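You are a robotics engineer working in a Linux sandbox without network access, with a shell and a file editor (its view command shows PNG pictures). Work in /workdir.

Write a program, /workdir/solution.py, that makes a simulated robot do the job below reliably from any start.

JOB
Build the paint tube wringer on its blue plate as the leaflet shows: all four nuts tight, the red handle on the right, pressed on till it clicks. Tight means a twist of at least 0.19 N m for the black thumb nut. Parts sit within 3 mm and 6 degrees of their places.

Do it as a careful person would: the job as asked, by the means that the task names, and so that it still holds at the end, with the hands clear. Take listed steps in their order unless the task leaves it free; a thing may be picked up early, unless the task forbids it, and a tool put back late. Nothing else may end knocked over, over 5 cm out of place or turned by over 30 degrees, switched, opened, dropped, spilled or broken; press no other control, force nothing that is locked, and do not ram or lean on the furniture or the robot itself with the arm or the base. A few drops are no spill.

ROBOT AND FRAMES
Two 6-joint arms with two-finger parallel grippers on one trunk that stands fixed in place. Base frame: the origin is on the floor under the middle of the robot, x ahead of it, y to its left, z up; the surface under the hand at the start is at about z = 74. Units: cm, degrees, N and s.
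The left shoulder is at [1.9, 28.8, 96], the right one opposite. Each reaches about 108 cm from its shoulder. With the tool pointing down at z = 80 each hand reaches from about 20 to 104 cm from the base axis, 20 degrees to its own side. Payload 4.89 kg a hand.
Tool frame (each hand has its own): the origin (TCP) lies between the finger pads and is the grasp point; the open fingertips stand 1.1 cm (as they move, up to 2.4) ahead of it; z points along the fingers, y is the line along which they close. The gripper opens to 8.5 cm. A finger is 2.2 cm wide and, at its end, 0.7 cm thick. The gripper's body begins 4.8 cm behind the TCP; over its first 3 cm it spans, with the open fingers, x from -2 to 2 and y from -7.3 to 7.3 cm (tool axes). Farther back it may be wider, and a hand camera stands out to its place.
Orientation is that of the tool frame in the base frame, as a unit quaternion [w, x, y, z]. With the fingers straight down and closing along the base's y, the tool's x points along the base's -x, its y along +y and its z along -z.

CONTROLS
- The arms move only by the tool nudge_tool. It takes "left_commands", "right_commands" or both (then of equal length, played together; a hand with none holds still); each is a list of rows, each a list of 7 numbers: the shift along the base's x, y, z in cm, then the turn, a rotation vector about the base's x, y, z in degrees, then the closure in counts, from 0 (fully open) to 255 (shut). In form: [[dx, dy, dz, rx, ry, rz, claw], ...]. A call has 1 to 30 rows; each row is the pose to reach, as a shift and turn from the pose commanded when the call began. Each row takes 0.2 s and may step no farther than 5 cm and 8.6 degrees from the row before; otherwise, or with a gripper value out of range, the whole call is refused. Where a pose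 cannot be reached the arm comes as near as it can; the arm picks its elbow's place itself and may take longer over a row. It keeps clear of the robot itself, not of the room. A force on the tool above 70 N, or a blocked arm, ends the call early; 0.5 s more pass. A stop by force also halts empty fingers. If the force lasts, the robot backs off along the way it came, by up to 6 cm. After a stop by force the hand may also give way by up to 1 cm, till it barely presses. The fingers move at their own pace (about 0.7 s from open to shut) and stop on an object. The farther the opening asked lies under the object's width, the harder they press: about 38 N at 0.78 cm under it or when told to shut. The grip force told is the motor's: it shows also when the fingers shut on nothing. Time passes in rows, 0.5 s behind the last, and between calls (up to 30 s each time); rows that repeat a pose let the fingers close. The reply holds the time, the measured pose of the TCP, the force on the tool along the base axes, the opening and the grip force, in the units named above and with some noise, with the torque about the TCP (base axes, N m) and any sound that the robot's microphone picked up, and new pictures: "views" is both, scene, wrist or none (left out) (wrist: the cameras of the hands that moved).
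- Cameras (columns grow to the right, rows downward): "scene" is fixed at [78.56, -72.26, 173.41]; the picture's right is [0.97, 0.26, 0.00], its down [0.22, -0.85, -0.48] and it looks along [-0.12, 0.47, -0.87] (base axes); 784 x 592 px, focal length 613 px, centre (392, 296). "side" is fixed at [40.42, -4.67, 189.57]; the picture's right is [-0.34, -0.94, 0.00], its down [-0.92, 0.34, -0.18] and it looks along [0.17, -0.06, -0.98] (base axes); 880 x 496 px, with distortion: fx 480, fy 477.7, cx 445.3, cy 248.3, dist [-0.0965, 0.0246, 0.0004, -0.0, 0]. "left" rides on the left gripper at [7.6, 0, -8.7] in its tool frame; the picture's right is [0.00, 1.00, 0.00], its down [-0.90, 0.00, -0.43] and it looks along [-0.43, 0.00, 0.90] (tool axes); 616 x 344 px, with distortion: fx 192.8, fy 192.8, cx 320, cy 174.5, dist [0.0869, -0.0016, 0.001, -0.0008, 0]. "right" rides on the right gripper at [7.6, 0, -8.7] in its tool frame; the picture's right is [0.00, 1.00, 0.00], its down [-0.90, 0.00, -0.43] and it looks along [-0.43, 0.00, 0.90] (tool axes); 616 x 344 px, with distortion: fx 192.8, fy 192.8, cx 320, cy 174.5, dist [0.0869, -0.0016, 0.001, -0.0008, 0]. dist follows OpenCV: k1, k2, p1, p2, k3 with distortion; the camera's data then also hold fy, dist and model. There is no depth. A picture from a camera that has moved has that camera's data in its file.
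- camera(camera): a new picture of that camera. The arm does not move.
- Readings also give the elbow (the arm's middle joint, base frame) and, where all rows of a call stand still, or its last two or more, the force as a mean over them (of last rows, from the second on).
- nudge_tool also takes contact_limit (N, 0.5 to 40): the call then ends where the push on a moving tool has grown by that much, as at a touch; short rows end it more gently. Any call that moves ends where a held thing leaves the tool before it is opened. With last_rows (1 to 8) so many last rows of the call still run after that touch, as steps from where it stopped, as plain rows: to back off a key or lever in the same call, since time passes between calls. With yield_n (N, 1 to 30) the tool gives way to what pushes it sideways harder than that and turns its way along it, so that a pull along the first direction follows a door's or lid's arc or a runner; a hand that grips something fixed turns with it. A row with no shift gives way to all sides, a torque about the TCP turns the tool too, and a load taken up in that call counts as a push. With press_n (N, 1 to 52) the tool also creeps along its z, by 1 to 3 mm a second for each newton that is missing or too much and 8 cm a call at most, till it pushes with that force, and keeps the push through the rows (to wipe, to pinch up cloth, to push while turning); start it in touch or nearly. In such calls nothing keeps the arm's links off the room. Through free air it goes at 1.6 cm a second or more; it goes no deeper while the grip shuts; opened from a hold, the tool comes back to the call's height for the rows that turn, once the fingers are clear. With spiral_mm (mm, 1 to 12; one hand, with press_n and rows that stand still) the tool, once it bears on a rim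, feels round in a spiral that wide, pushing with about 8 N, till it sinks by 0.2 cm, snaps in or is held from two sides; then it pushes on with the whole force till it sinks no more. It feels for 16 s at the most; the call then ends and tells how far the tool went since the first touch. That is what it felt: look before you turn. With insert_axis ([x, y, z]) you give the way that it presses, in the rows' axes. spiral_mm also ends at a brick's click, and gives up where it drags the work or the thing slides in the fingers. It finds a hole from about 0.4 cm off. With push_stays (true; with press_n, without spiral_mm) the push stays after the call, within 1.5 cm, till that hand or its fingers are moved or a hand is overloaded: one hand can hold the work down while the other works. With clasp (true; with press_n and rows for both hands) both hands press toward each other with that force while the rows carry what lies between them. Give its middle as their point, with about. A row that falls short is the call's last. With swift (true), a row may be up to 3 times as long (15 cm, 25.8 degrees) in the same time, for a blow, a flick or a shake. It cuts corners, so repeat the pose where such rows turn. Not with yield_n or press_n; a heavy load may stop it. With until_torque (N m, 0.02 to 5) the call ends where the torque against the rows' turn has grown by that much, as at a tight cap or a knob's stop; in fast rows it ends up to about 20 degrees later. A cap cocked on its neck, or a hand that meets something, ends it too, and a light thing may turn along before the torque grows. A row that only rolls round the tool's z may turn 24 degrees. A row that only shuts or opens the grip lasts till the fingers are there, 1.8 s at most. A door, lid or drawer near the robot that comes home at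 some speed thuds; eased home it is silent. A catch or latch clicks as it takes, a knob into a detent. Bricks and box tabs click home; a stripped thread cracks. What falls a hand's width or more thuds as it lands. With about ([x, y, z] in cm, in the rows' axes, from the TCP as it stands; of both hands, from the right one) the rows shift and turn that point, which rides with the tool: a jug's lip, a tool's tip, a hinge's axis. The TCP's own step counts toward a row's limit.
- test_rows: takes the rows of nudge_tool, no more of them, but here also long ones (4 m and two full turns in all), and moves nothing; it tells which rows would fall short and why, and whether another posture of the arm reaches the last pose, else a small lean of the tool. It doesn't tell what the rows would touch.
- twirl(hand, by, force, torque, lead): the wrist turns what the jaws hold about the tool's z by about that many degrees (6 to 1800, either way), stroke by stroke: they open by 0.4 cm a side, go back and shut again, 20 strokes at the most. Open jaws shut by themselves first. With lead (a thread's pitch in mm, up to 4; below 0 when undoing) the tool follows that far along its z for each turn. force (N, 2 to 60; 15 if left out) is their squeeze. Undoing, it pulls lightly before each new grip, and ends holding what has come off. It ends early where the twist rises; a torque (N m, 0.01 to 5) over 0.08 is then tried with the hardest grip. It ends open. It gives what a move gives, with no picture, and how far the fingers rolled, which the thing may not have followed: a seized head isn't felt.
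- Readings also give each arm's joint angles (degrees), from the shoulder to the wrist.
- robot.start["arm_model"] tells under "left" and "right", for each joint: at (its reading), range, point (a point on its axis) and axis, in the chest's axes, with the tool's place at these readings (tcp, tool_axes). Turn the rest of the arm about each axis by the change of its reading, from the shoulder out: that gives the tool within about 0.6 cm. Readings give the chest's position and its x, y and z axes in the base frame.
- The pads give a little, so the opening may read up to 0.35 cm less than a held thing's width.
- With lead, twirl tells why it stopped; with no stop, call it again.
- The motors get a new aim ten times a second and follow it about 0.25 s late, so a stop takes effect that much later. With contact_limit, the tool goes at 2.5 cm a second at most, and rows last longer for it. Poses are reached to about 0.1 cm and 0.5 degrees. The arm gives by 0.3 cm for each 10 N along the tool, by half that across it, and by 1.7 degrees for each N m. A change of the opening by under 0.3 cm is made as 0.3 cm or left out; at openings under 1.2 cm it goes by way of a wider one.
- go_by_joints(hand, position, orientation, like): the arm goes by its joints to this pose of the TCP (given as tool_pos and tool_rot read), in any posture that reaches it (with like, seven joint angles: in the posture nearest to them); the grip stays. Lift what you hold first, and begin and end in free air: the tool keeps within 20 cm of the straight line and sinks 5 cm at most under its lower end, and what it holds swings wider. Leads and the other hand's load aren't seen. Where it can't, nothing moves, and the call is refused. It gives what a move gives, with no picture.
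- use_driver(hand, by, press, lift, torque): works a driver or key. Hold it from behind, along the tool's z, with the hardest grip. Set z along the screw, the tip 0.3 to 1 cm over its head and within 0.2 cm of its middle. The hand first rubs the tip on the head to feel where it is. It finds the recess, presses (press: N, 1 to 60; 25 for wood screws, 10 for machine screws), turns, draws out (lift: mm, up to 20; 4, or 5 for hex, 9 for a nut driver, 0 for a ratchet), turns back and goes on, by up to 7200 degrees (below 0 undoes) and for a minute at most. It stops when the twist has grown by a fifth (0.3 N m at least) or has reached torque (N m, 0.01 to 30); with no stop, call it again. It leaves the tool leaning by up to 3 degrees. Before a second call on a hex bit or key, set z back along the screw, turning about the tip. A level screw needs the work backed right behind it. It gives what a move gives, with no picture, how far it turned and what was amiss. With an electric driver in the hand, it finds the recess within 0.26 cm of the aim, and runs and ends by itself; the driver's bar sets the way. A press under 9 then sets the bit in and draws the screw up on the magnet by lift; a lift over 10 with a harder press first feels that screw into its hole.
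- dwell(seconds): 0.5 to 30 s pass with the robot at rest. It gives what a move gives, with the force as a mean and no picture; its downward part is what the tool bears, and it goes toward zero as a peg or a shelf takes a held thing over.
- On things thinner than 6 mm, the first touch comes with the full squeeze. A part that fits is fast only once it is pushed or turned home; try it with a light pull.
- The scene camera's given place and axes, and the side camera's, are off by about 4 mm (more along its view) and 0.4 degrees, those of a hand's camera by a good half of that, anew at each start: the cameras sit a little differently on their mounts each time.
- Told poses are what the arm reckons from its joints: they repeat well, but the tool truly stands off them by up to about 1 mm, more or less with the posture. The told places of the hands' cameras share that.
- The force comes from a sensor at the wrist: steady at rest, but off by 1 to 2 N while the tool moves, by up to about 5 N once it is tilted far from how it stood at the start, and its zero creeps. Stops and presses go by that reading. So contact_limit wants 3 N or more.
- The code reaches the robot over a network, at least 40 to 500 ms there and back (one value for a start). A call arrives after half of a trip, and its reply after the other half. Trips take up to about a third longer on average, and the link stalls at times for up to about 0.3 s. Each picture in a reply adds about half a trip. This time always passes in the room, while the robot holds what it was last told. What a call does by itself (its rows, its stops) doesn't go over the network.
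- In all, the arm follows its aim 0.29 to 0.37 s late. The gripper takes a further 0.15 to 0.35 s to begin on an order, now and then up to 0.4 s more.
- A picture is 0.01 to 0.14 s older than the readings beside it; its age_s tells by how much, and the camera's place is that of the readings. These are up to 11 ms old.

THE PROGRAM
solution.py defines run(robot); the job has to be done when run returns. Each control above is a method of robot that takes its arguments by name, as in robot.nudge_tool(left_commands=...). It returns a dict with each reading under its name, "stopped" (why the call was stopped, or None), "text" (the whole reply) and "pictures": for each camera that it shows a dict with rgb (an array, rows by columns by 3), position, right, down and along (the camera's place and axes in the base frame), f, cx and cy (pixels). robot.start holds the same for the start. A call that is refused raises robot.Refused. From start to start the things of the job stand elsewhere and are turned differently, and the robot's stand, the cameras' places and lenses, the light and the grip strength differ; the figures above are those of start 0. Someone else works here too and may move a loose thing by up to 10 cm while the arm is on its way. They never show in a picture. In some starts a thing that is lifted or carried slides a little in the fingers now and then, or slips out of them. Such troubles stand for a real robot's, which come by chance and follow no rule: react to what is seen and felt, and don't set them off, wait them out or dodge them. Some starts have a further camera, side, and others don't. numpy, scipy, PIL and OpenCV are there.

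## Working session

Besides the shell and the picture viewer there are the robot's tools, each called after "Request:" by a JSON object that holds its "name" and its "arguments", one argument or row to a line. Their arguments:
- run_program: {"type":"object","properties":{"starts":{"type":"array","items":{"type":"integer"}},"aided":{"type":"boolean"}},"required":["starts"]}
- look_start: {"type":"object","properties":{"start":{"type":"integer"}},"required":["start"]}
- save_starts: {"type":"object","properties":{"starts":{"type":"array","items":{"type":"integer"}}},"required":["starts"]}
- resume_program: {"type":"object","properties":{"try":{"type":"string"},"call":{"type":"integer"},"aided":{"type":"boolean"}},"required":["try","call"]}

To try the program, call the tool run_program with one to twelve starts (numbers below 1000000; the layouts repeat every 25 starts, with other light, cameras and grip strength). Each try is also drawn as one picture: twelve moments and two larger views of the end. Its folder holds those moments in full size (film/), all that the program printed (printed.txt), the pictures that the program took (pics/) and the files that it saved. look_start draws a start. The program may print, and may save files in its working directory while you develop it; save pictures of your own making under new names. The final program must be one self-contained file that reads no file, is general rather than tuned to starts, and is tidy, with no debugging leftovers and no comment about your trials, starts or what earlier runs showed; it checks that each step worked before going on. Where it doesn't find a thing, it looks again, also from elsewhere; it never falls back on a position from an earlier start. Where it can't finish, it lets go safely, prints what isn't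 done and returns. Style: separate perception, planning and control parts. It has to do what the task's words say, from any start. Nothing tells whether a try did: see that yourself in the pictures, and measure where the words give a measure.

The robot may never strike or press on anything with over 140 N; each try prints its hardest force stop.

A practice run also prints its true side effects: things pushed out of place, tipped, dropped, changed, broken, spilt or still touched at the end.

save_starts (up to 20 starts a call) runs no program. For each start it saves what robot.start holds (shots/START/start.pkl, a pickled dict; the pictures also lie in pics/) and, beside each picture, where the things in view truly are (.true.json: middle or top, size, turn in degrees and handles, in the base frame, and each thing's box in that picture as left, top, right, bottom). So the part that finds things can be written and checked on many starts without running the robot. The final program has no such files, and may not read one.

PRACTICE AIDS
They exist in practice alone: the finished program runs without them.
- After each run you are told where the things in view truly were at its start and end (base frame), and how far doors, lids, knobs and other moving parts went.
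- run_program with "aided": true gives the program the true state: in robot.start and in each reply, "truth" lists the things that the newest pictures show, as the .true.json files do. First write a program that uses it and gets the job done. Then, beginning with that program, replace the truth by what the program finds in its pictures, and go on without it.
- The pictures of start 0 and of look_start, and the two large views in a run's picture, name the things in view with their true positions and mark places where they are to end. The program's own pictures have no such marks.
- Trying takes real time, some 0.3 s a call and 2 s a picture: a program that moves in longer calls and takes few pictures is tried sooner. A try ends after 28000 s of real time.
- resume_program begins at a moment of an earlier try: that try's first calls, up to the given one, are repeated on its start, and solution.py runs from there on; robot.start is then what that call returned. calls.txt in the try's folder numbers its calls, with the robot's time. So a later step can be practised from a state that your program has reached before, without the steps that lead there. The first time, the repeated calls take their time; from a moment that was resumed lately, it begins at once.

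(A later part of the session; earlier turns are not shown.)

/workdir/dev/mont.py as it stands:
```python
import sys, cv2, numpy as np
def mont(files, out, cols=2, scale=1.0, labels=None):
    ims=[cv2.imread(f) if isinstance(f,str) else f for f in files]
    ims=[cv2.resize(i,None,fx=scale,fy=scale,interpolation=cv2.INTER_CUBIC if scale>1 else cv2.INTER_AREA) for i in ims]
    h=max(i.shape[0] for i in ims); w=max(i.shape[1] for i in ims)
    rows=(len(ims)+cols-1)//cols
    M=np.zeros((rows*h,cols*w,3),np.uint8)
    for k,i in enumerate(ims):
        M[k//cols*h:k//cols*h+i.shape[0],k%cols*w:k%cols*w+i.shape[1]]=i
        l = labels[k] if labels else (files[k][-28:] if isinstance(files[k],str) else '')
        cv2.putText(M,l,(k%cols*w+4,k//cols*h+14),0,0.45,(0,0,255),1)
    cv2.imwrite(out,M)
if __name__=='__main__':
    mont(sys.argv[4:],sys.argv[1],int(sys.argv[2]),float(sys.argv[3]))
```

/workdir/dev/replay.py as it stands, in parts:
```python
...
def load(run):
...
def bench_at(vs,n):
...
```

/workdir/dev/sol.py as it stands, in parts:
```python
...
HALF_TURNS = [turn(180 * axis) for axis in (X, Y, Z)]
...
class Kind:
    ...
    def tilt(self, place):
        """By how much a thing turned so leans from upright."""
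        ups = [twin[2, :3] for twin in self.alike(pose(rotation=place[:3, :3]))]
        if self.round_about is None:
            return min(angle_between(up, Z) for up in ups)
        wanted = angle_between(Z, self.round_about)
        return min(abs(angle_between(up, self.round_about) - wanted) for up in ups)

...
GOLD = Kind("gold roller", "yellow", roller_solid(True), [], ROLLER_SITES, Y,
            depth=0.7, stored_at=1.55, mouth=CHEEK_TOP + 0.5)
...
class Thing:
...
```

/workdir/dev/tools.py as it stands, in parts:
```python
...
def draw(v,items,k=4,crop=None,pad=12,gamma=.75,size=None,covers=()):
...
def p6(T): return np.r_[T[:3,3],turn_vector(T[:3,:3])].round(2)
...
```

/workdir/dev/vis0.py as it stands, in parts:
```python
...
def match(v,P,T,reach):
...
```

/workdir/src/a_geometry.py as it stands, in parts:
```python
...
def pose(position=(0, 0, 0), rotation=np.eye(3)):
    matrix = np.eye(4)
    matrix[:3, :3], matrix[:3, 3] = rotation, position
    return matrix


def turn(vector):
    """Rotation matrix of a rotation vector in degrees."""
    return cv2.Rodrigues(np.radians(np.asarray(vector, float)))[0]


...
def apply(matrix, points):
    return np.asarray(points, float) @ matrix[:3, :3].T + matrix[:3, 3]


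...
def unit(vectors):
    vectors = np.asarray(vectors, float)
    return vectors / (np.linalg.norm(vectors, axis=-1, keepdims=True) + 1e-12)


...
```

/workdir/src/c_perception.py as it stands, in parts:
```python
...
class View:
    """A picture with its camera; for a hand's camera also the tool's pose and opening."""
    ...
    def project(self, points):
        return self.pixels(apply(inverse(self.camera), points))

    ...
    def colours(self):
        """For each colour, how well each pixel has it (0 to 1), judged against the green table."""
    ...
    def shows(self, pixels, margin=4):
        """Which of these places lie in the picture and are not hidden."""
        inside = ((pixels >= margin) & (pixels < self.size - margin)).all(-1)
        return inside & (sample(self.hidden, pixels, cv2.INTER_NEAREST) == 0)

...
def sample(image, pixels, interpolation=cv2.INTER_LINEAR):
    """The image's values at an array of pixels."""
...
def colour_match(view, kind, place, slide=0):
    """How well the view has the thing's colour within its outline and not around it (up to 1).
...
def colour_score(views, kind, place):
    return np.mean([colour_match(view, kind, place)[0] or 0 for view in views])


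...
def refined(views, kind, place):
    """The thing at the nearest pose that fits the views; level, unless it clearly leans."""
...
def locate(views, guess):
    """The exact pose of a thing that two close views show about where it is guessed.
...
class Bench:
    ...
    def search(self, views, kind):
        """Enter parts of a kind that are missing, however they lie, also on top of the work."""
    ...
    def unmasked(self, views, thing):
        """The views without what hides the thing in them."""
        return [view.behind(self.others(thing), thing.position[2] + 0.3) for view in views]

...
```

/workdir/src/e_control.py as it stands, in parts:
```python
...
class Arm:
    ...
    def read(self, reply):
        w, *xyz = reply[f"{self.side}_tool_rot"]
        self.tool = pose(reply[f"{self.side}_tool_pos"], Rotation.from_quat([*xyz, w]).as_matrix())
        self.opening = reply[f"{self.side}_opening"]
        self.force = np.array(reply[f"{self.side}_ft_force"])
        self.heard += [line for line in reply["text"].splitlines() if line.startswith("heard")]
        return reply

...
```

```bash
cd /workdir && cat dev/log.py dev/replay.py dev/tr.sh dev/ed.py dev/build.py
```

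```text
# ---- development logging (not part of the program) ----
import gzip, pickle, sys, time, traceback
np.set_printoptions(precision=2, suppress=True, linewidth=200)
_T = open('trace.txt', 'w'); _V = []; _S = dict(n=0, t=0, truth=None)
def _p6(T): return np.r_[T[:3, 3], turn_vector(T[:3, :3])].round(2)
def _note(*a): print(*a, file=_T, flush=True)
def _stack():
    f, out = sys._getframe(2), []
    while f and f.f_code.co_name not in ('run', '_run'):
        if not f.f_code.co_name.startswith(('_', '<')) and f.f_code.co_name not in ('play', 'read', 'build', 'install', 'call'): out.append(f.f_code.co_name)
        f = f.f_back
    return '>'.join(out[::-1])
_read = Arm.read
def _r(self, reply):
    _read(self, reply)
    if reply is not self.robot.start:
        _S['n'] += 1; _S['t'] = reply['time']
        if reply.get('truth'): _S['truth'] = reply['truth']
        extra = [l[:110] for l in reply['text'].split('\n') if l and not l.startswith(('left_', 'right_', 'time', 'chest', 'truth', 'right joints', 'left joints'))]
        _note('#%d %.0fs %s %s' % (_S['n'], reply['time'], self.side[0], _stack()), self.tool[:3, 3].round(2), 'yaw%.0f ln%.0f' % (self.reach.yaw(self.tool), lean(self.tool)), 'F', self.force, 'w', self.opening, extra or '')
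    return reply
Arm.read = _r
_look = Arm.look
def _l(self):
    v = _look(self); pic = dict(v.picture); pic['rgb'] = cv2.imencode('.png', pic['rgb'])[1]
    _V.append(dict(n=_S['n'], tag=_stack(), side=self.side, pic=pic, pos=self.position.copy(), opening=self.opening, mount=self.mount,
                   held=None if self.grasp is None else (self.grasp.kind.name, self.grasp.held), truth=_S['truth'],
                   bench=_B[0].bench and [[(t.kind.name, t.place.copy(), t.score) for t in l] for l in (_B[0].bench.fixed, _B[0].bench.loose)] + [(_B[0].bench.floor.cells, _B[0].bench.floor.large, _B[0].bench.floor.heights.astype(np.float16))]))
    return v
Arm.look = _l
_B = []
_init = Hands.__init__
def _i(self, robot): _init(self, robot); _B.append(self)
Hands.__init__ = _i
_NAMES = {CHEEK: 'wringer cheek', BRONZE: 'bronze', SPACER: 'black spacer', WHITE: 'white', SILVER: 'silver', GOLD: 'gold', BAR: 'red bridge', NUT: 'black thumb', HANDLE: 'red wind'}
def _true(kind, p):
    c = [t for t in _S['truth'] or [] if t['name'].startswith(_NAMES.get(kind, '?'))]
    if not c: return ''
    t = min(c, key=lambda t: np.linalg.norm(t['centre'] - p))
    return 'TRUE-%s tilt %s' % (np.array(t['centre']) - p, t['tilt'])
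def _show(x):
    if isinstance(x, Thing): return '%s %s tilt%.0f sc%.2f ev%.0f %s' % (x.kind.name, _p6(x.place), x.kind.tilt(x.place), x.score, x.evidence, _true(x.kind, x.position))
    if isinstance(x, Grasp): return 'Grasp(%s w%.1f o%.1f seat%d)' % (_p6(x.held), x.width, x.opening, x.fit_for_seat)
    if isinstance(x, np.ndarray) and x.shape == (4, 4): return str(_p6(x))
    if isinstance(x, (list, tuple)): return '[' + ', '.join(map(_show, x)) + ']'
    if isinstance(x, View): return 'view'
    return repr(x)[:80]
def _wrap(owner, name, after=None):
    f = owner[name] if isinstance(owner, dict) else getattr(owner, name)
    def _w(*a, **k):
        t = time.process_time(); r = f(*a, **k)
        _note('   =', name, after(r, *a) if after else _show(r), 'cpu%.1f' % (time.process_time() - t)); return r
    owner.__setitem__(name, _w) if isinstance(owner, dict) else setattr(owner, name, _w)
for _n in ('locate', 'seen_again', 'calibrate', 'in_column'): _wrap(globals(), _n)
_wrap(globals(), 'in_fingers', lambda r, v, k, h: '%s d%s r%s hits%.2f %s' % (k.name, r[:3, 3] - h[:3, 3], turn_vector(r[:3, :3] @ h[:3, :3].T), edge_hits([v], k.solid, v.tool @ r).mean(), _true(k, (v.tool @ r)[:3, 3])))
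for _n in ('grasp_for_seat', 'grasp_to_shift', 'set_down_pose', 'seat_pose'): _wrap(Planner, _n)
_wrap(Scout, 'sees_in_place'); _wrap(globals(), 'slide'); _wrap(Builder, 'press_flush'); _wrap(globals(), 'lacks_hole')
_rated = rated
def rated(*a):
    r = _rated(*a)
    if sys._getframe(1).f_code.co_name == 'shown': _note('   = shown', _show(r))
    return r
_wrap(Builder, 'lower_into', lambda r, b, s: 'load-seat %s' % (b.arm.load.position - s.position))
_wrap(Scout, 'touch_plate')
for _n in ('take_stock', 'search'): _wrap(Bench, _n, lambda r, b, *a: ''.join('\n      ' + _show(t) for t in (b.things if len(a) == 1 else [t for t in b.loose if t.kind is a[1]])))
_ti = Trouble.__init__
def _t(self, *a): _ti(self, *a); _note('   ! TROUBLE', *a)
Trouble.__init__ = _t
_run = run
def run(robot):
    try: _run(robot)
    except Exception: _note(traceback.format_exc()); raise
    finally: pickle.dump(_V, gzip.open('views.pkl', 'wb', 1)); print('calls', _S['n'], 'time', _S['t'], 'cpu %.0f' % time.process_time())
import sys; sys.path.insert(0,'/workdir/dev')
from tools import *
import gzip
K={k.name:k for k in PARTS+[BOARD,PLATE,CRADLE]}
START=pickle.load(open('/workdir/shots/0/start.pkl','rb'))
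def load(run):
    f=glob.glob(f'/workdir/runs/{run}*/views.pkl')[0] if '/' not in run else run
    out=[]
    for d in pickle.load(gzip.open(f) if open(f,'rb').read(2)==b'\x1f\x8b' else open(f,'rb')):
        pic=dict(d['pic']); pic['rgb']=cv2.imdecode(pic['rgb'],1)
        v=View.from_hand(pic,d['pos'],d['mount'],d['opening']); v.__dict__.update({k:d[k] for k in d if k not in('pic','opening')}); out.append(v)
    final={v.side:v.mount for v in out}
    for v in out: v.camera=v.tool@final[v.side]
    return out
def bench_at(vs,n):
    v=[v for v in vs if v.n<=n][-1]
    a,b=[[Thing(K[k],p,sc) for k,p,sc in l] for l in v.bench[:2]]
    B=Bench(a[0]); B.fixed,B.loose=a,b
    if len(v.bench)>2:
        B.floor.cells,B.floor.large,h=v.bench[2]; B.floor.heights=h.astype(float)
    else:
        first=[u for u in vs if u.bench][0]
        B.floor.update([u for u in vs if 'survey' in u.tag and not u.bench],[Thing(K[k],p) for l in first.bench[:2] for k,p,_ in l])
        B.floor.update([u for u in vs if u.n<=n][-2:],B.things)
    return B
def planners(B): return {k:Planner(B,Reach(START,k),Reach(START,'right')) for k in ('right','left')}
def floor_im(B,k=3):
    F=B.floor; pal=np.array([(120,200,120),(60,120,190),(0,0,255),(200,200,200),(60,60,60)],np.uint8)
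    a=pal[F.cells]; b=cv2.applyColorMap(np.clip(F.heights*20,0,255).astype(np.uint8),cv2.COLORMAP_JET)
    ims=[cv2.resize(x,None,fx=k,fy=k,interpolation=cv2.INTER_NEAREST) for x in (a,b)]
    for im in ims:
        for t in B.things:
            c=((np.vstack(t.pieces)[:,:2]-F.CORNER)/F.CELL+.5)*k
            cv2.polylines(im,[cv2.convexHull(c[:,::-1].astype(np.int32))],True,(255,255,255) if im is ims[1] else (0,0,0))
    return [x[::-1,::-1].copy() for x in ims]
#!/bin/bash
# usage: tr.sh run pattern before after [nth]
f=runs/$1/trace.txt; n=$(grep -n "$2" $f | sed -n "${5:-1}p" | cut -d: -f1)
sed -n "$((n-$3)),$((n+$4))p" $f | grep -v "look_from>go\|look_from>look\|look_from>grip\|in_fingers\|settle>creep\|>look \[\|seat_pose\|>grip \[.*w [38]\.[0-9]* $" | sed -E "s/ +/ /g; s/the force on the tool changed.*/touch/; s/ cpu[0-9.]+//; s/ yaw[-0-9]+//; s/>creep>move|>move//" | cut -c1-${6:-170}
B,P,D,C='/workdir/src/b_parts.py','/workdir/src/c_perception.py','/workdir/src/d_planning.py','/workdir/src/e_control.py'
def sub(p,old,new):
    s=open(p).read(); assert s.count(old)==1,(p,old,s.count(old)); open(p,'w').write(s.replace(old,new))
"""build.py [extra files...]  -> solution.py from src/*.py (+ extras); also /tmp/sol.py without extras"""
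import glob,sys
core=''.join(open(f).read() for f in sorted(glob.glob('/workdir/src/[a-z]_*.py')))
open('/workdir/dev/sol.py','w').write(core)
if len(sys.argv)>1 and sys.argv[1]=='lib': sys.exit()
open('/workdir/solution.py','w').write(core+''.join('\n\n'+open(f).read() for f in sys.argv[1:]))
```

```bash
cd /workdir && grep -n "locate\|grasp_for_seat\|grasp_to_shift\|TROUBLE\|set_down_pose" runs/020_start112/trace.txt | sed -E 's/ +/ /g' | cut -c1-200 | head -40; grep -n -A22 "take_stock" runs/020_start112/trace.txt | sed -E 's/ +/ /g' | cut -c1-150 | head -26; cat dev/tools.py | head -40
```

```text
71: = locate cheek [ 91.38 13.16 77.33 0. 0. 148.18] tilt0 sc0.66 ev137 TRUE-[ 0.02 0.04 -0.23] tilt 0 cpu8.1
72: = grasp_for_seat None cpu0.1
73: = grasp_to_shift None cpu51.1
74: = grasp_to_shift None cpu7.9
75: ! TROUBLE it lies where the fingers cannot take it
81: = locate cheek [ 91.38 13.16 77.3 0. 0. 148.23] tilt0 sc0.67 ev150 TRUE-[ 0.02 0.04 -0.2 ] tilt 0 cpu8.5
82: = grasp_for_seat None cpu0.1
83: = grasp_to_shift None cpu51.9
84: = grasp_to_shift None cpu7.6
85: ! TROUBLE it lies where the fingers cannot take it
92: = locate cheek [ 91.36 13.12 77.37 0. -0. -32.5 ] tilt0 sc0.65 ev136 TRUE-[ 0.04 0.08 -0.27] tilt 0 cpu7.8
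93: = grasp_for_seat None cpu0.1
94: = grasp_to_shift None cpu52.6
95: = grasp_to_shift None cpu8.8
96: ! TROUBLE it lies where the fingers cannot take it
102: = locate cheek [ 91.37 13.14 77.33 -0. 0. -32.26] tilt0 sc0.65 ev127 TRUE-[ 0.03 0.06 -0.23] tilt 0 cpu8.0
103: = grasp_for_seat None cpu0.1
104: = grasp_to_shift None cpu55.1
105: = grasp_to_shift None cpu8.8
106: ! TROUBLE it lies where the fingers cannot take it
112: = locate cheek [ 91.35 13.14 77.33 -0. -0. 147.47] tilt0 sc0.66 ev135 TRUE-[ 0.05 0.06 -0.23] tilt 0 cpu8.0
113: = grasp_for_seat None cpu0.1
114: = grasp_to_shift None cpu53.1
115: = grasp_to_shift None cpu8.1
116: ! TROUBLE it lies where the fingers cannot take it
122: = locate cheek [ 91.35 13.16 77.36 0. -0. -32.03] tilt0 sc0.60 ev84 TRUE-[ 0.05 0.04 -0.26] tilt 0 cpu7.8
123: = grasp_for_seat None cpu0.1
124: = grasp_to_shift None cpu52.6
125: = grasp_to_shift None cpu8.5
126: ! TROUBLE it lies where the fingers cannot take it
132: = locate cheek [ 91.37 13.14 77.35 -0. 0. -32.66] tilt0 sc0.65 ev132 TRUE-[ 0.03 0.06 -0.25] tilt 0 cpu8.2
133: = grasp_for_seat None cpu0.1
134: = grasp_to_shift None cpu50.7
135: = grasp_to_shift None cpu7.7
136: ! TROUBLE it lies where the fingers cannot take it
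142: = locate cheek [ 91.38 13.17 77.33 0. 0. 148.23] tilt0 sc0.66 ev137 TRUE-[ 0.02 0.03 -0.23] tilt 0 cpu7.6
143: = grasp_for_seat None cpu0.1
144: = grasp_to_shift None cpu54.4
145: = grasp_to_shift None cpu8.7
146: ! TROUBLE it lies where the fingers cannot take it
44: = take_stock 
45- plate [ 77.46 -24.01 74.02 -0. 0. -0.06] tilt0 sc0.69 ev839 
46- board [ 71.91 -49.52 74.1 -0. 0. -0.05] tilt0 sc0.76 ev326 
47- cradle [ 85.57 -43.78 74.02 0. 0. 158.52] tilt0 sc1.00 ev0 
48- red bar [ 71.97 -46.33 76.11 -0. -0. -0.03] tilt0 sc0.90 ev320 TRUE-[ 0.03 0.03 -0.01] tilt 0
49- red bar [ 71.93 -41.49 76.14 0. -0. 0.17] tilt0 sc0.87 ev362 TRUE-[ 0.07 -0.01 -0.04] tilt 0
50- thumb nut [ 59.15 -45.34 74.69 -0. -0. 12.03] tilt0 sc0.85 ev140 TRUE-[ 0.05 0.04 -0.09] tilt 0
51- thumb nut [ 53.81 -43.84 74.72 0. 0. 5.82] tilt0 sc0.83 ev128 TRUE-[ 0.09 0.04 -0.12] tilt 0
52- red handle [ 93.38 -60.59 75.73 0. 0. 12.36] tilt0 sc0.82 ev431 
53- black spacer [ 60.31 -14.66 75.26 -0. 0. 117.96] tilt0 sc0.79 ev440 TRUE-[ 0.09 -0.04 -0.06] tilt 0
54- black spacer [85.56 -2.04 75.32 0. -0. 27.31] tilt0 sc0.78 ev376 TRUE-[ 0.04 0.04 -0.12] tilt 0
55- thumb nut [ 74.71 -57.53 75.51 -0. -0. 22.39] tilt0 sc0.77 ev128 TRUE-[ 0.09 0.03 -0.11] tilt 0
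56- white block [ 78.84 7.66 74.82 -0. 0. 153.7 ] tilt0 sc0.77 ev281 TRUE-[ 0.06 0.04 -0.12] tilt 0
57- white block [74.23 -7.82 74.78 0. -0. -5.75] tilt0 sc0.76 ev284 TRUE-[ 0.07 0.02 -0.08] tilt 0
58- thumb nut [ 73.78 -50.16 75.56 -0. -0. 16.37] tilt0 sc0.75 ev130 TRUE-[ 0.12 0.06 -0.16] tilt 0
59- bronze block [59.02 10.34 74.75 -0. 0. 61.81] tilt0 sc0.74 ev370 TRUE-[-0.02 0.06 -0.05] tilt 0
60- silver roller [ 82.97 -42.81 76.69 0. 0. 158.52] tilt0 sc0.73 ev215 TRUE-[-0.07 0.01 0.01] tilt 90
61- bronze block [ 86.35 -8.34 74.85 -0. 0. 138.29] tilt0 sc0.71 ev328 TRUE-[ 0.05 0.04 -0.15] tilt 0
62- gold roller [ 88.18 -44.75 76.69 -0. 0. -21.76] tilt0 sc0.66 ev211 TRUE-[-0.28 -0.75 0.01] tilt 90
63- cheek [ 91.29 13.16 77.18 -0. -0. 147.73] tilt0 sc0.65 ev385 TRUE-[ 0.11 0.04 -0.08] tilt 0
64- cheek [ 95.68 11.37 77.11 -0. 0. 162.44] tilt0 sc0.29 ev-58 TRUE-[-4.28 1.83 -0.01] tilt 0 cpu35.2
65-#39 107s r find>inspect>look_from>go>park>go>move [ 49.96 -55. 107.97] yaw0 ln0 F [-0.8 -0.6 0. ] w 0.0 
66-#40 110s l find>inspect>look_from>go>move [ 82.75 16.02 111.99] yaw11 ln0 F [ 0.6 -0.1 -0.3] w 8.5 
import sys,pickle,json,glob,os,time
sys.path.insert(0,'/workdir/dev')
from sol import *
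import sol
from mont import mont
np.set_printoptions(precision=3,suppress=True,linewidth=170)
def draw(v,items,k=4,crop=None,pad=12,gamma=.75,size=None,covers=()):
    us=[seen_edges(v,S,inverse(v.camera)@T,covers)[1] for S,T in items]
    u=np.vstack(us) if us else np.zeros((0,2))
    if crop is None:
        a=np.vstack([v.project(apply(T,S.corners)) for S,T in items]).clip(0,v.size-1)
        crop=[*np.maximum(a.min(0)-pad,0).astype(int),*(a.max(0)+pad).astype(int)]
    im=(255*(v.rgb[crop[1]:crop[3],crop[0]:crop[2],::-1]/255.)**gamma).astype(np.uint8)
    if size: k=size/max(im.shape)
    im=cv2.resize(im,None,fx=k,fy=k,interpolation=cv2.INTER_CUBIC)
    for p in u: cv2.circle(im,tuple(np.round(((p-crop[:2]+.5)*k-.5)*16).astype(int)),12,(255,0,255),-1,cv2.LINE_AA,4)
    return im
def p6(T): return np.r_[T[:3,3],turn_vector(T[:3,:3])].round(2)
SETS=[25,28,30,32,40,44,26,29,35,47,48,38]
def survey(s):
    log,th=pickle.load(open(f'/workdir/runs/007_start{s}/log.pkl','rb'))
    vs=[]
    for tag,side,pic,p,w in log:
        v=View.from_hand(pic,p,CAMERA_MOUNT,w); v.tag,v.side=tag,side; vs.append(v)
    return vs,th
def bgr(v): return v.rgb[...,::-1].copy()
NAMES={CHEEK:'wringer cheek',BRONZE:'bronze',SPACER:'black spacer',WHITE:'white',SILVER:'silver',GOLD:'gold',BAR:'red bridge',NUT:'black thumb',HANDLE:'red wind'}
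def kind_of(t): return [k for k,n in NAMES.items() if t['name'].startswith(n)][0]
def true_poses(th):
    out=[]
    gold=[t for t in th if 'gold' in t['name']]
    for t in th:
        k=kind_of(t); T=pose(t['centre'],turn((t['yaw']+90)*Z))
        if k in (SILVER,GOLD):
            T=pose(t['centre'],turn((gold[0]['yaw']-140)*Z))@pose((0,.85*(k is GOLD),0))
        out.append((k,T,t))
    return out
def ortho(v,T,w,l,z,res=.04,grid=True,gamma=.7):
    xs=np.arange(-w/2,w/2,res); ys=np.arange(-l/2,l/2,res)
    P=np.stack(np.broadcast_arrays(xs[None,:],-ys[:,None],z),-1)
```

```bash
cd /workdir && for r in 009_start62 014_start87; do echo $r; grep -n "locate\|grasp_for_seat\|grasp_to_shift\|TROUBLE\|set_down_pose" runs/$r/trace.txt | sed -E 's/ +/ /g' | cut -c1-200 | head -12; done
```

```text
009_start62
64: = locate cheek [95.11 10.64 77.32 0. 0. 59.3 ] tilt0 sc0.00 ev-0 TRUE-[-3.71 2.56 -0.22] tilt 0 cpu4.7
80: = locate cheek [ 91.88 -16.2 79.33 0. -0. 15.72] tilt0 sc0.00 ev-0 TRUE-[-0.58 -8.5 -2.23] tilt 0 cpu3.9
94: = locate cheek [ 91.29 -24.75 77.18 -0. 0. 68.68] tilt0 sc0.67 ev227 TRUE-[ 0.01 0.05 -0.08] tilt 0 cpu8.7
95: = grasp_for_seat [Grasp([ 0. 0. 2.04 127.28 127.28 0. ] w7.6 o8.5 seat1), [ 91.29 -24.75 79.22 -33.3 -176.89 0. ]] cpu0.1
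128: = locate cheek [ 91.4 13.24 77.22 -0. 0. 147.89] tilt0 sc0.65 ev194 TRUE-[-0. -0.04 -0.12] tilt 0 cpu8.7
129: = grasp_for_seat None cpu0.0
130: = set_down_pose [ 67. 1. 79.19 90. -155.88 -0. ] cpu0.0
131: = grasp_to_shift [Grasp([ 0. 0. 2.04 127.28 -127.28 0. ] w7.6 o8.5 seat0), [ 91.4 13.24 79.27 87.12 -157.51 0. ]] cpu0.0
144: = set_down_pose [ 66.99 0.99 79.19 -89.94 155.78 0.11] cpu0.0
156: = locate cheek [ 67. 0.99 77.15 0. -0. -30.05] tilt0 sc0.69 ev216 TRUE-[ 0. 0.01 -0.05] tilt 0 cpu4.2
157: = grasp_for_seat [Grasp([ 0. 0. 2.04 127.28 127.28 0. ] w7.6 o8.5 seat1), [ 67. 0.99 79.19 -89.93 155.93 0. ]] cpu0.0
189: = locate bronze block [ 86.43 -8.35 74.79 -0. 0. -40.78] tilt0 sc0.77 ev244 TRUE-[-0.03 0.05 -0.09] tilt 0 cpu3.4
014_start87
71: = locate cheek [ 91.27 -24.7 77.12 0. 0. 69.04] tilt0 sc0.66 ev220 TRUE-[ 0.03 0. -0.02] tilt 0 cpu9.9
72: = grasp_for_seat [Grasp([ 0. 0. 2.04 127.28 127.28 0. ] w7.6 o8.5 seat1), [ 91.27 -24.7 79.17 -32.75 -177. -0. ]] cpu0.1
111: = locate cheek [ 91.38 13.27 77.2 0. 0. 147.81] tilt0 sc0.67 ev214 TRUE-[ 0.02 -0.07 -0.1 ] tilt 0 cpu10.2
112: = grasp_for_seat None cpu0.1
113: = set_down_pose [ 63. -3. 79.16 90. -155.88 -0. ] cpu0.0
114: = grasp_to_shift [Grasp([ 0. 0. 2.04 127.28 127.28 0. ] w7.6 o8.5 seat0), [ 91.38 13.27 79.25 87. -157.58 -0. ]] cpu0.2
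127: = set_down_pose [ 60.99 -27.02 79.14 -89.96 155.81 0.08] cpu0.0
129: ! TROUBLE it has slipped out of the fingers
147: = locate cheek [ 86.7 9.9 74.85 -89.7 8.64 -8.64] tilt90 sc0.80 ev262 TRUE-[ 0. 0. -0.05] tilt 90 cpu4.9
148: = grasp_for_seat None cpu0.1
149: = set_down_pose [ 63. -4.06 80.22 -107.28 107.28 33.83] cpu0.0
150: = grasp_to_shift [Grasp([ 0.92 0. 3.15 107.28 -107.28 -33.83] w7.6 o8.5 seat0), [ 87.29 12.95 75.9 83.48 -101.28 43.46]] cpu0.1
```

```bash
cd /workdir && export OMP_NUM_THREADS=1 && python dev/build.py lib && grep -n "gold" runs/020_start115/trace.txt | sed -E 's/ +/ /g' | cut -c1-200 | head; cat > /tmp/g1.py <<'E'
import sys; sys.path.insert(0,'/workdir/dev')
from replay import *
import re
vs=load('020_start115')
L=open('/workdir/runs/020_start115/trace.txt').read().split('\n')
i=[k for k,l in enumerate(L) if 'locate gold' in l][0]
n=int(re.match(r'#(\d+)',L[i-1]).group(1))
two=[v for v in vs if v.n<=n][-2:]
B=bench_at(vs,n); th=[t for t in B.loose if t.kind is GOLD][0]
U=B.unmasked(two,th)
a=refined(U,GOLD,th.place); b=refined(U,GOLD,th.place@pose(rotation=HALF_TURNS[2]))
for t in (a,b): print(p6(t.place),t.score,t.evidence,colour_score(U,GOLD,t.place),[colour_match(u,GOLD,t.place)[0] for u in U])
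f=locate(U,th); print(p6(f.place),f.score,f.evidence,[colour_match(u,GOLD,f.place)[0] for u in U])
ims=[]
for v in U:
    im=draw(v,[a.shape],crop=[0,0,616,344],k=1.5); ims.append(im)
for v in U:
    im=draw(v,[f.shape],crop=[0,0,616,344],k=1.5); ims.append(im)
cv2.imwrite('/tmp/g1.png',np.vstack([np.hstack(ims[:2]),np.hstack(ims[2:])]))
E
timeout 300 python -u /tmp/g1.py
```

```text
56: gold roller [ 84.04 -32.18 76.64 -0. -0. 20.75] tilt0 sc0.68 ev204 TRUE-[ 0.26 -0.82 0.06] tilt 90
898: = locate gold roller [ 84.07 -32.23 76.52 -8.08 -6.21 -159.13] tilt3 sc0.66 ev107 TRUE-[ 0.23 -0.77 0.18] tilt 90 cpu9.2
904: = seen_again gold roller [ 84.19 -32.31 76.53 -8.04 -6.23 -158.73] tilt3 sc0.44 ev0 TRUE-[ 0.11 -0.69 0.17] tilt 90 cpu0.0
911: = in_fingers gold roller d[ 0.01 0.02 -0.02] r[0. 0.92 0.28] hits0.31 TRUE-[ 0.27 -0.63 0.14] tilt 90 cpu0.0
917: = in_fingers gold roller d[ 0.03 -0.02 -0.09] r[-0. 1.04 -0.22] hits0.46 TRUE-[-0.07 0.77 -0.01] tilt 94 cpu0.0
918: = in_fingers gold roller d[ 0.03 -0.07 -0.42] r[0.02 2.37 0.23] hits0.42 TRUE-[-0.12 0.77 0.02] tilt 94 cpu0.0
919: = in_fingers gold roller d[ 0.07 -0.05 -0.31] r[0.02 3.44 0.24] hits0.36 TRUE-[-0.1 0.81 0.48] tilt 94 cpu0.0
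920: = in_fingers gold roller d[-0.01 0.01 0.03] r[ 0. -1.42 0.58] hits0.34 TRUE-[-0.04 0.73 1.17] tilt 94 cpu0.0
932: = shown gold roller [73.53 -9.02 79.6 -0. 0. -0.09] tilt0 sc0.50 ev1 TRUE-[-0.03 0.72 0. ] tilt 90
[ 84.07 -32.23  76.53  -3.43  -0.1   20.71] 0.6799521716574037 105.47506073218162 0.8064559126460156 [np.float64(0.798316605383512), np.float64(0.814595219908519)]
[  84.07  -32.23   76.52   -0.42   -4.81 -159.19] 0.6686081470279311 107.0884570593826 0.7726559961701268 [np.float64(0.7797373853498396), np.float64(0.765574606990414)]
[  84.07  -32.23   76.52   -8.08   -6.21 -159.13] 0.6647525314900047 106.93567397565722 [np.float64(0.7697325236166281), np.float64(0.76571762575319)]Traceback (most recent call last):
  File "/tmp/g1.py", line 16, in <module>
    im=draw(v,[a.shape],crop=[0,0,616,344],k=1.5); ims.append(im)
  File "/workdir/dev/tools.py", line 8, in draw
    us=[seen_edges(v,S,inverse(v.camera)@T,covers)[1] for S,T in items]
        ~~~~~~~~~~^^^^^^^^^^^^^^^^^^^^^^^^^^^^^^^^
TypeError: seen_edges() takes 3 positional arguments but 4 were given
```

```bash
cd /workdir && export OMP_NUM_THREADS=1 && sed -i 's/inverse(v.camera)@T,covers)\[1\]/inverse(v.camera)@T)[1]/' dev/tools.py && timeout 300 python -u /tmp/g1.py
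```

```text
[ 84.07 -32.23  76.53  -3.43  -0.1   20.71] 0.6799521716574037 105.47506073218162 0.8064559126460156 [np.float64(0.798316605383512), np.float64(0.814595219908519)]
[  84.07  -32.23   76.52   -0.42   -4.81 -159.19] 0.6686081470279311 107.0884570593826 0.7726559961701268 [np.float64(0.7797373853498396), np.float64(0.765574606990414)]
[  84.07  -32.23   76.52   -8.08   -6.21 -159.13] 0.6647525314900047 106.93567397565722 [np.float64(0.7697325236166281), np.float64(0.76571762575319)]
```

View /tmp/g1.png

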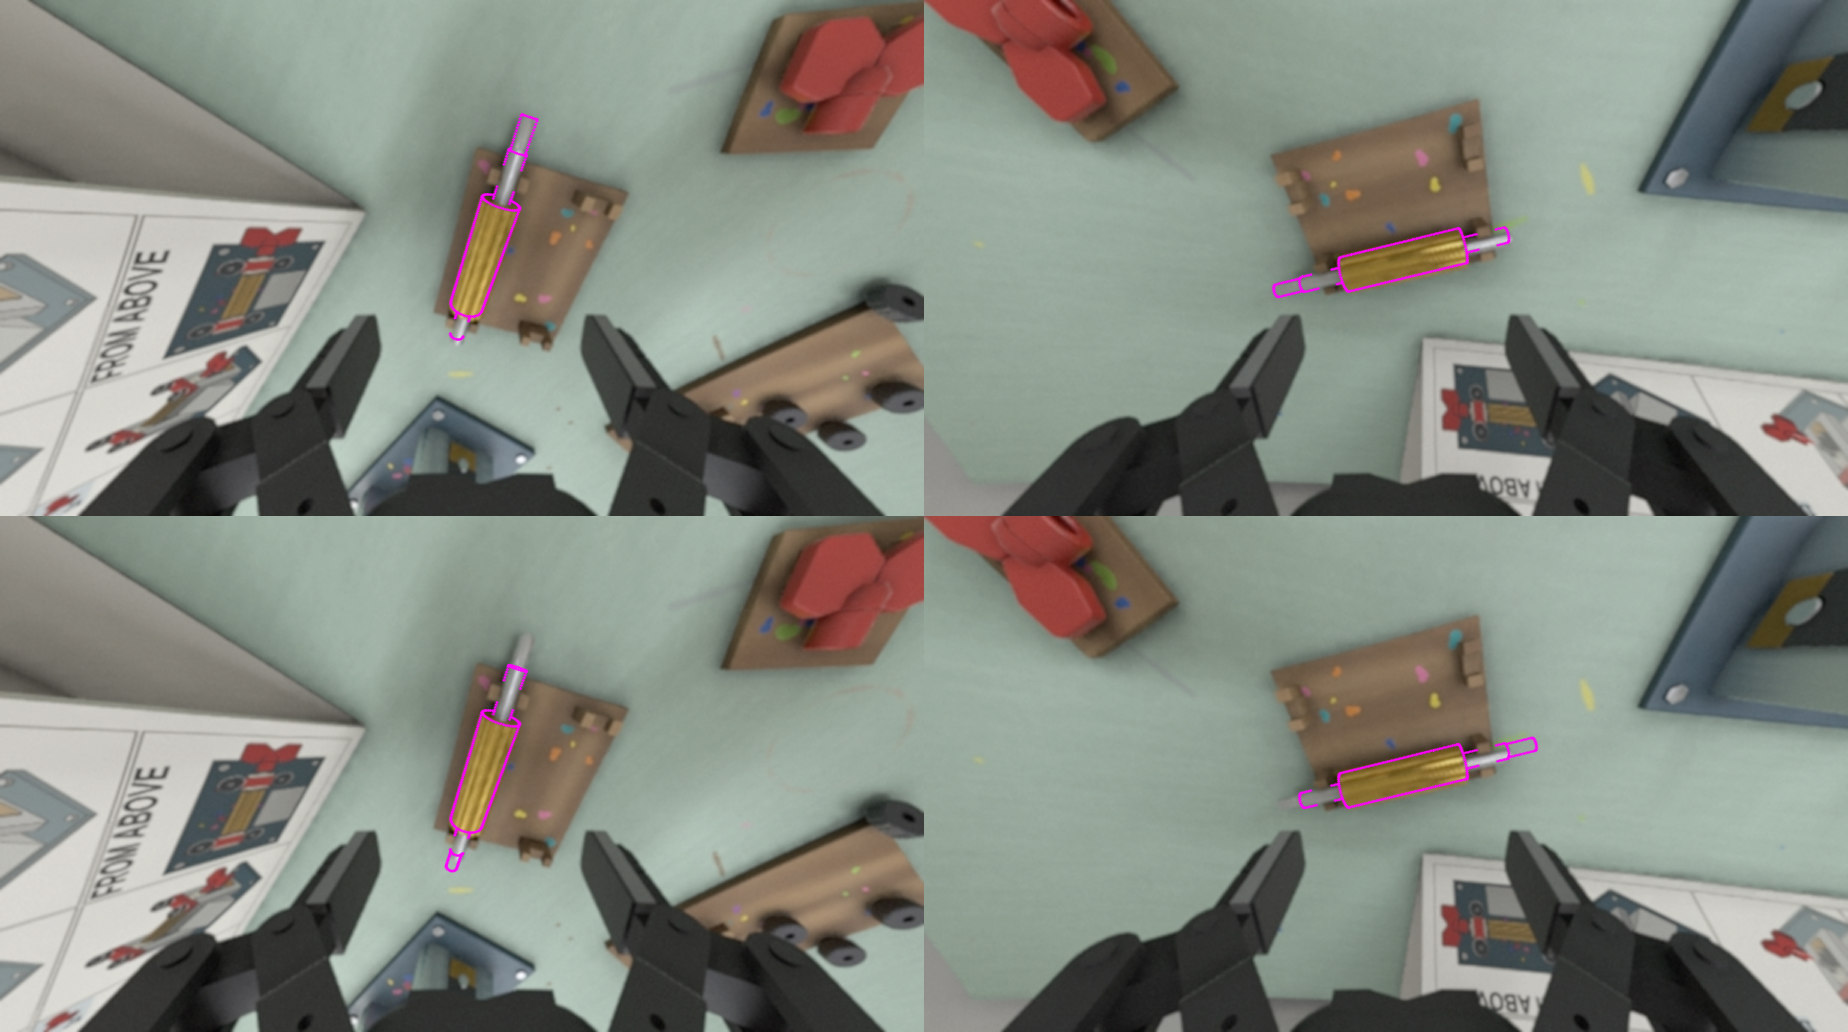

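```bash
cd /workdir && export OMP_NUM_THREADS=1 && cat > /tmp/g2.py <<'E'
import sys; sys.path.insert(0,'/workdir/dev')
from replay import *
import re
out=[]
for d in sorted(glob.glob('/workdir/runs/0*')):
    r=os.path.basename(d)
    if int(r[:3])<12 or not os.path.exists(d+'/views.pkl'): continue
    L=open(d+'/trace.txt').read().split('\n')
    idx=[k for k,l in enumerate(L) if '= locate gold' in l or '= shown gold' in l]
    if not idx: continue
    vs=load(d+'/views.pkl')
    for i in idx:
        k=i
        while not L[k].startswith('#'): k-=1
        n=int(re.match(r'#(\d+)',L[k]).group(1))
        m=re.search(r'\[([^\]]*)\] tilt(\d+) sc([\d.]+) ev(-?\d+) TRUE-\[([^\]]*)\]',L[i])
        if not m: print('??',r,L[i][:100]); continue
        p=np.array(m.group(1).split(),float); T=pose(p[:3],turn(p[3:])); sc=float(m.group(3)); off=np.array(m.group(5).split(),float)
        if sc<0.36: continue
        loc='locate' in L[i]
        two=[v for v in vs if v.n<=n][-2 if loc else -1:]
        B=bench_at(vs,n); ths=[t for t in B.things if t.kind is GOLD]; th=ths[0] if ths else Thing(GOLD,T)
        U=B.unmasked(two,th)
        out.append(dict(run=r,n=n,loc=loc,T=T,sc=sc,along=off@T[:3,1],views=[(u.picture,u.camera,u.tool,u.opening,u.hidden) for u in U]))
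    print(r,len(out),flush=True)
pickle.dump(out,open('/tmp/gold.pkl','wb'))
E
timeout 560 python -u /tmp/g2.py | tail -5
```

```text
020_start114 133
020_start115 135
020_start116 137
020_start117 140
020_start118 151
```

```bash
cd /workdir && export OMP_NUM_THREADS=1 && cat > /tmp/g3.py <<'E'
import sys; sys.path.insert(0,'/workdir/dev')
from replay import *
D=pickle.load(open('/tmp/gold.pkl','rb'))
def mk(t):
    pic,cam,tool,op,hid=t; v=View(pic,cam,tool,op); c=v.colours; v.hidden=hid; v.colours={k:l*(hid==0) for k,l in c.items()}; return v
def feat(v,T):
    pts=apply(T,np.c_[np.zeros(6),-np.linspace(7.0,8.1,6),np.zeros(6)])
    side=unit(np.cross(pts.mean(0)-v.eye,T[:3,1]))
    px=v.project(pts[:,None]+np.array([-0.2,0,0.2])[:,None]*side).reshape(-1,2)
    sh=v.shows(px)
    if sh.mean()<.5: return np.nan,np.nan
    g=sample(v.colours['grey'],px)[sh].mean()
    log=np.log(v.smooth+6)
    a=sample(log,px)[sh].mean(0)
    ds=[]
    for s in (-1,1):
        q=v.project(pts+s*0.75*side); b=sample(log,q).mean(0); d=a-b
        ds.append(np.hypot(0.4*d.mean(),np.linalg.norm(d-d.mean())*1.5))
    return g,min(ds)
for d in D:
    V=list(map(mk,d['views'])); T=d['T']
    if d['along']>0: T=T@pose(rotation=HALF_TURNS[2])
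    a=np.array([feat(v,T) for v in V]); b=np.array([feat(v,T@pose(rotation=HALF_TURNS[2])) for v in V])
    d['a'],d['b']=a,b
for loc in (True,False):
  print('loc',loc)
  S=[d for d in D if d['loc']==loc]
  S.sort(key=lambda d:np.nan_to_num(np.nanmean(d['a'][:,0])-np.nanmean(d['b'][:,0]),nan=-9))
  for d in S[:16]: print(d['run'],d['n'],'al%.2f sc%.2f'%(d['along'],d['sc']),'grey',d['a'][:,0].round(2),d['b'][:,0].round(2),'con',d['a'][:,1].round(2),d['b'][:,1].round(2))
  print(len(S))
E
timeout 560 python -W ignore -u /tmp/g3.py
```

```text
loc True
020_start118 497 al0.02 sc0.53 grey [0.55 0.59] [0.92 1.  ] con [0.13 0.32] [0.12 0.03]
020_start110 487 al-0.94 sc0.68 grey [0.87 1.  ] [0.76 1.  ] con [0.14 0.15] [0.08 0.  ]
020_start118 586 al-0.85 sc0.69 grey [1. 1.] [0.89 0.97] con [0.61 0.64] [0.06 0.03]
020_start118 572 al-0.81 sc0.69 grey [1. 1.] [0.86 1.  ] con [0.22 0.63] [0.04 0.01]
013_start80 426 al-0.85 sc0.69 grey [ nan 0.96] [0.78 1.  ] con [ nan 0.17] [0.05 0.02]
020_start118 560 al-0.83 sc0.72 grey [1. 1.] [0.85 0.99] con [0.56 0.63] [0.04 0.02]
020_start112 862 al-0.78 sc0.72 grey [0.96 1.  ] [0.8 1. ] con [0.12 0.14] [0.03 0.03]
020_start113 381 al-0.86 sc0.68 grey [0.61 0.98] [0.  0.6] con [0.09 0.16] [0.03 0.1 ]
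012_start71 279 al-0.90 sc0.60 grey [0.79 0.59] [0.18 0.11] con [0.1  0.08] [0.02 0.01]
012_start66 225 al-1.00 sc0.64 grey [0.81 0.68] [0.31 0.01] con [0.1  0.09] [0.03 0.01]
020_start118 674 al-0.81 sc0.71 grey [0.63 0.78] [0.   0.19] con [0.08 0.11] [0.01 0.02]
018_start82 441 al-0.89 sc0.64 grey [0.57 0.99] [0.19 0.09] con [0.05 0.14] [0.03 0.05]
020_start111 440 al-0.79 sc0.69 grey [0.99 0.96] [0.56 0.08] con [0.12 0.23] [0.   0.01]
020_start115 663 al0.81 sc0.66 grey [1.   0.98] [0.62 0.06] con [0.14 0.12] [0.06 0.01]
013_start79 408 al-0.82 sc0.69 grey [0.97 0.52] [0.03 0.13] con [0.56 0.41] [0.01 0.02]
020_start117 350 al-0.97 sc0.67 grey [0.73 0.91] [0.25 0.02] con [0.11 0.13] [0.02 0.  ]
97
loc False
014_start87 322 al-0.71 sc0.57 grey [0.96] [0.41] con [0.27] [0.04]
018_start101 323 al-0.83 sc0.50 grey [0.95] [0.4] con [0.23] [0.04]
020_start113 402 al-0.73 sc0.56 grey [0.97] [0.39] con [0.25] [0.05]
018_start99 276 al-0.89 sc0.63 grey [0.88] [0.3] con [0.21] [0.03]
018_start97 592 al-0.80 sc0.58 grey [1.] [0.41] con [0.17] [0.08]
020_start110 508 al-0.84 sc0.63 grey [0.93] [0.31] con [0.19] [0.03]
020_start112 884 al-0.79 sc0.66 grey [1.] [0.37] con [0.23] [0.05]
012_start71 302 al-0.63 sc0.59 grey [1.] [0.37] con [0.28] [0.04]
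014_start85 321 al-0.90 sc0.59 grey [0.88] [0.24] con [0.21] [0.02]
012_start75 280 al-0.72 sc0.54 grey [1.] [0.36] con [0.17] [0.04]
014_start93 269 al-0.82 sc0.57 grey [0.98] [0.33] con [0.22] [0.04]
013_start76 330 al-0.87 sc0.61 grey [0.99] [0.34] con [0.26] [0.03]
013_start80 448 al-0.75 sc0.62 grey [1.] [0.34] con [0.23] [0.04]
013_start79 452 al-0.83 sc0.59 grey [1.] [0.34] con [0.25] [0.03]
018_start100 324 al-0.78 sc0.59 grey [1.] [0.34] con [0.23] [0.03]
018_start82 480 al-0.79 sc0.55 grey [1.] [0.33] con [0.23] [0.03]
54
```

```bash
cd /workdir && export OMP_NUM_THREADS=1 && cat > /tmp/g4.py <<'E'
import sys; sys.path.insert(0,'/workdir/dev')
from replay import *
D=pickle.load(open('/tmp/gold.pkl','rb'))
def mk(t):
    pic,cam,tool,op,hid=t; v=View(pic,cam,tool,op); v.hidden=hid; return v
def con(view,place,k,far):
    axis = apply(place, np.outer(np.linspace(-8.1, -7.0, 6), Y))
    aside = far * unit(np.cross(axis[0] - view.eye, place[:3, 1]))
    pixels = view.project(axis + np.array([0, -1, 1])[:, None, None] * aside)
    if view.shows(pixels).mean() > 0.5:
        middle, *sides = np.log(sample(view.smooth, pixels) + 6).mean(1)
        return min(np.linalg.norm((middle - side)-k*(middle-side).mean()) for side in sides)
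    return np.nan
for d in D:
    d['V']=list(map(mk,d['views']))
    if d['along']>0: d['T']=d['T']@pose(rotation=HALF_TURNS[2])
for k in (0,.5,.75,.9):
  for far in (.65,.8):
    res={True:[],False:[]}
    for d in D:
        if abs(d['along'])<.4: continue
        a=[con(v,d['T'],k,far) for v in d['V']]; b=[con(v,d['T']@pose(rotation=HALF_TURNS[2]),k,far) for v in d['V']]
        res[d['loc']].append((np.nanmean(a),np.nanmean(b),d['run'][9:],d['n']))
    for loc in res:
        R=sorted(res[loc],key=lambda r:np.nan_to_num(r[0]/r[1],nan=-1))
        print(k,far,loc,'min a %.3f max b %.3f'%(np.nanmin([r[0] for r in R]),np.nanmax([r[1] for r in R])),[('%.1f'%(r[0]/r[1]),r[2]) for r in R[:5]])
E
timeout 560 python -W ignore -u /tmp/g4.py
```

```text
0 0.65 True min a 0.131 max b 0.152 [('1.6', '82'), ('3.3', '112'), ('3.6', '108'), ('3.7', '102'), ('4.1', '82')]
0 0.65 False min a 0.056 max b 0.260 [('0.7', '78'), ('0.7', '95'), ('0.7', '78'), ('0.9', '77'), ('0.9', '109')]
0 0.8 True min a 0.111 max b 0.176 [('1.2', '82'), ('2.6', '82'), ('2.6', '108'), ('2.6', '82'), ('2.7', '82')]
0 0.8 False min a 0.035 max b 0.314 [('0.5', '95'), ('0.7', '78'), ('0.9', '109'), ('1.0', '77'), ('1.1', '86')]
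0.5 0.65 True min a 0.092 max b 0.076 [('1.7', '82'), ('3.5', '112'), ('4.0', '108'), ('4.1', '102'), ('4.1', '113')]
0.5 0.65 False min a 0.038 max b 0.135 [('0.9', '95'), ('1.3', '78'), ('1.3', '82'), ('1.4', '78'), ('1.6', '91')]
0.5 0.8 True min a 0.085 max b 0.088 [('1.4', '82'), ('2.4', '113'), ('2.7', '82'), ('2.8', '82'), ('3.2', '82')]
0.5 0.8 False min a 0.030 max b 0.159 [('0.8', '95'), ('1.3', '70'), ('1.4', '78'), ('1.4', '82'), ('1.6', '91')]
0.75 0.65 True min a 0.069 max b 0.051 [('2.1', '82'), ('2.7', '113'), ('3.7', '110'), ('4.0', '112'), ('4.0', '115')]
0.75 0.65 False min a 0.033 max b 0.073 [('1.6', '95'), ('1.9', '82'), ('2.2', '81'), ('2.4', '78'), ('2.4', '78')]
0.75 0.8 True min a 0.073 max b 0.055 [('1.9', '82'), ('2.3', '113'), ('3.0', '82'), ('3.2', '82'), ('3.5', '82')]
0.75 0.8 False min a 0.028 max b 0.084 [('1.5', '95'), ('1.8', '70'), ('2.2', '82'), ('2.4', '81'), ('2.4', '91')]
0.9 0.65 True min a 0.058 max b 0.036 [('2.5', '113'), ('3.4', '82'), ('3.5', '85'), ('4.5', '110'), ('4.6', '66')]
0.9 0.65 False min a 0.031 max b 0.040 [('2.4', '97'), ('3.1', '75'), ('3.4', '95'), ('3.4', '82'), ('3.4', '70')]
0.9 0.8 True min a 0.054 max b 0.032 [('2.9', '113'), ('3.6', '82'), ('3.6', '85'), ('4.0', '115'), ('4.1', '82')]
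0.9 0.8 False min a 0.028 max b 0.043 [('2.3', '97'), ('2.4', '70'), ('3.3', '75'), ('3.3', '95'), ('3.7', '82')]
```

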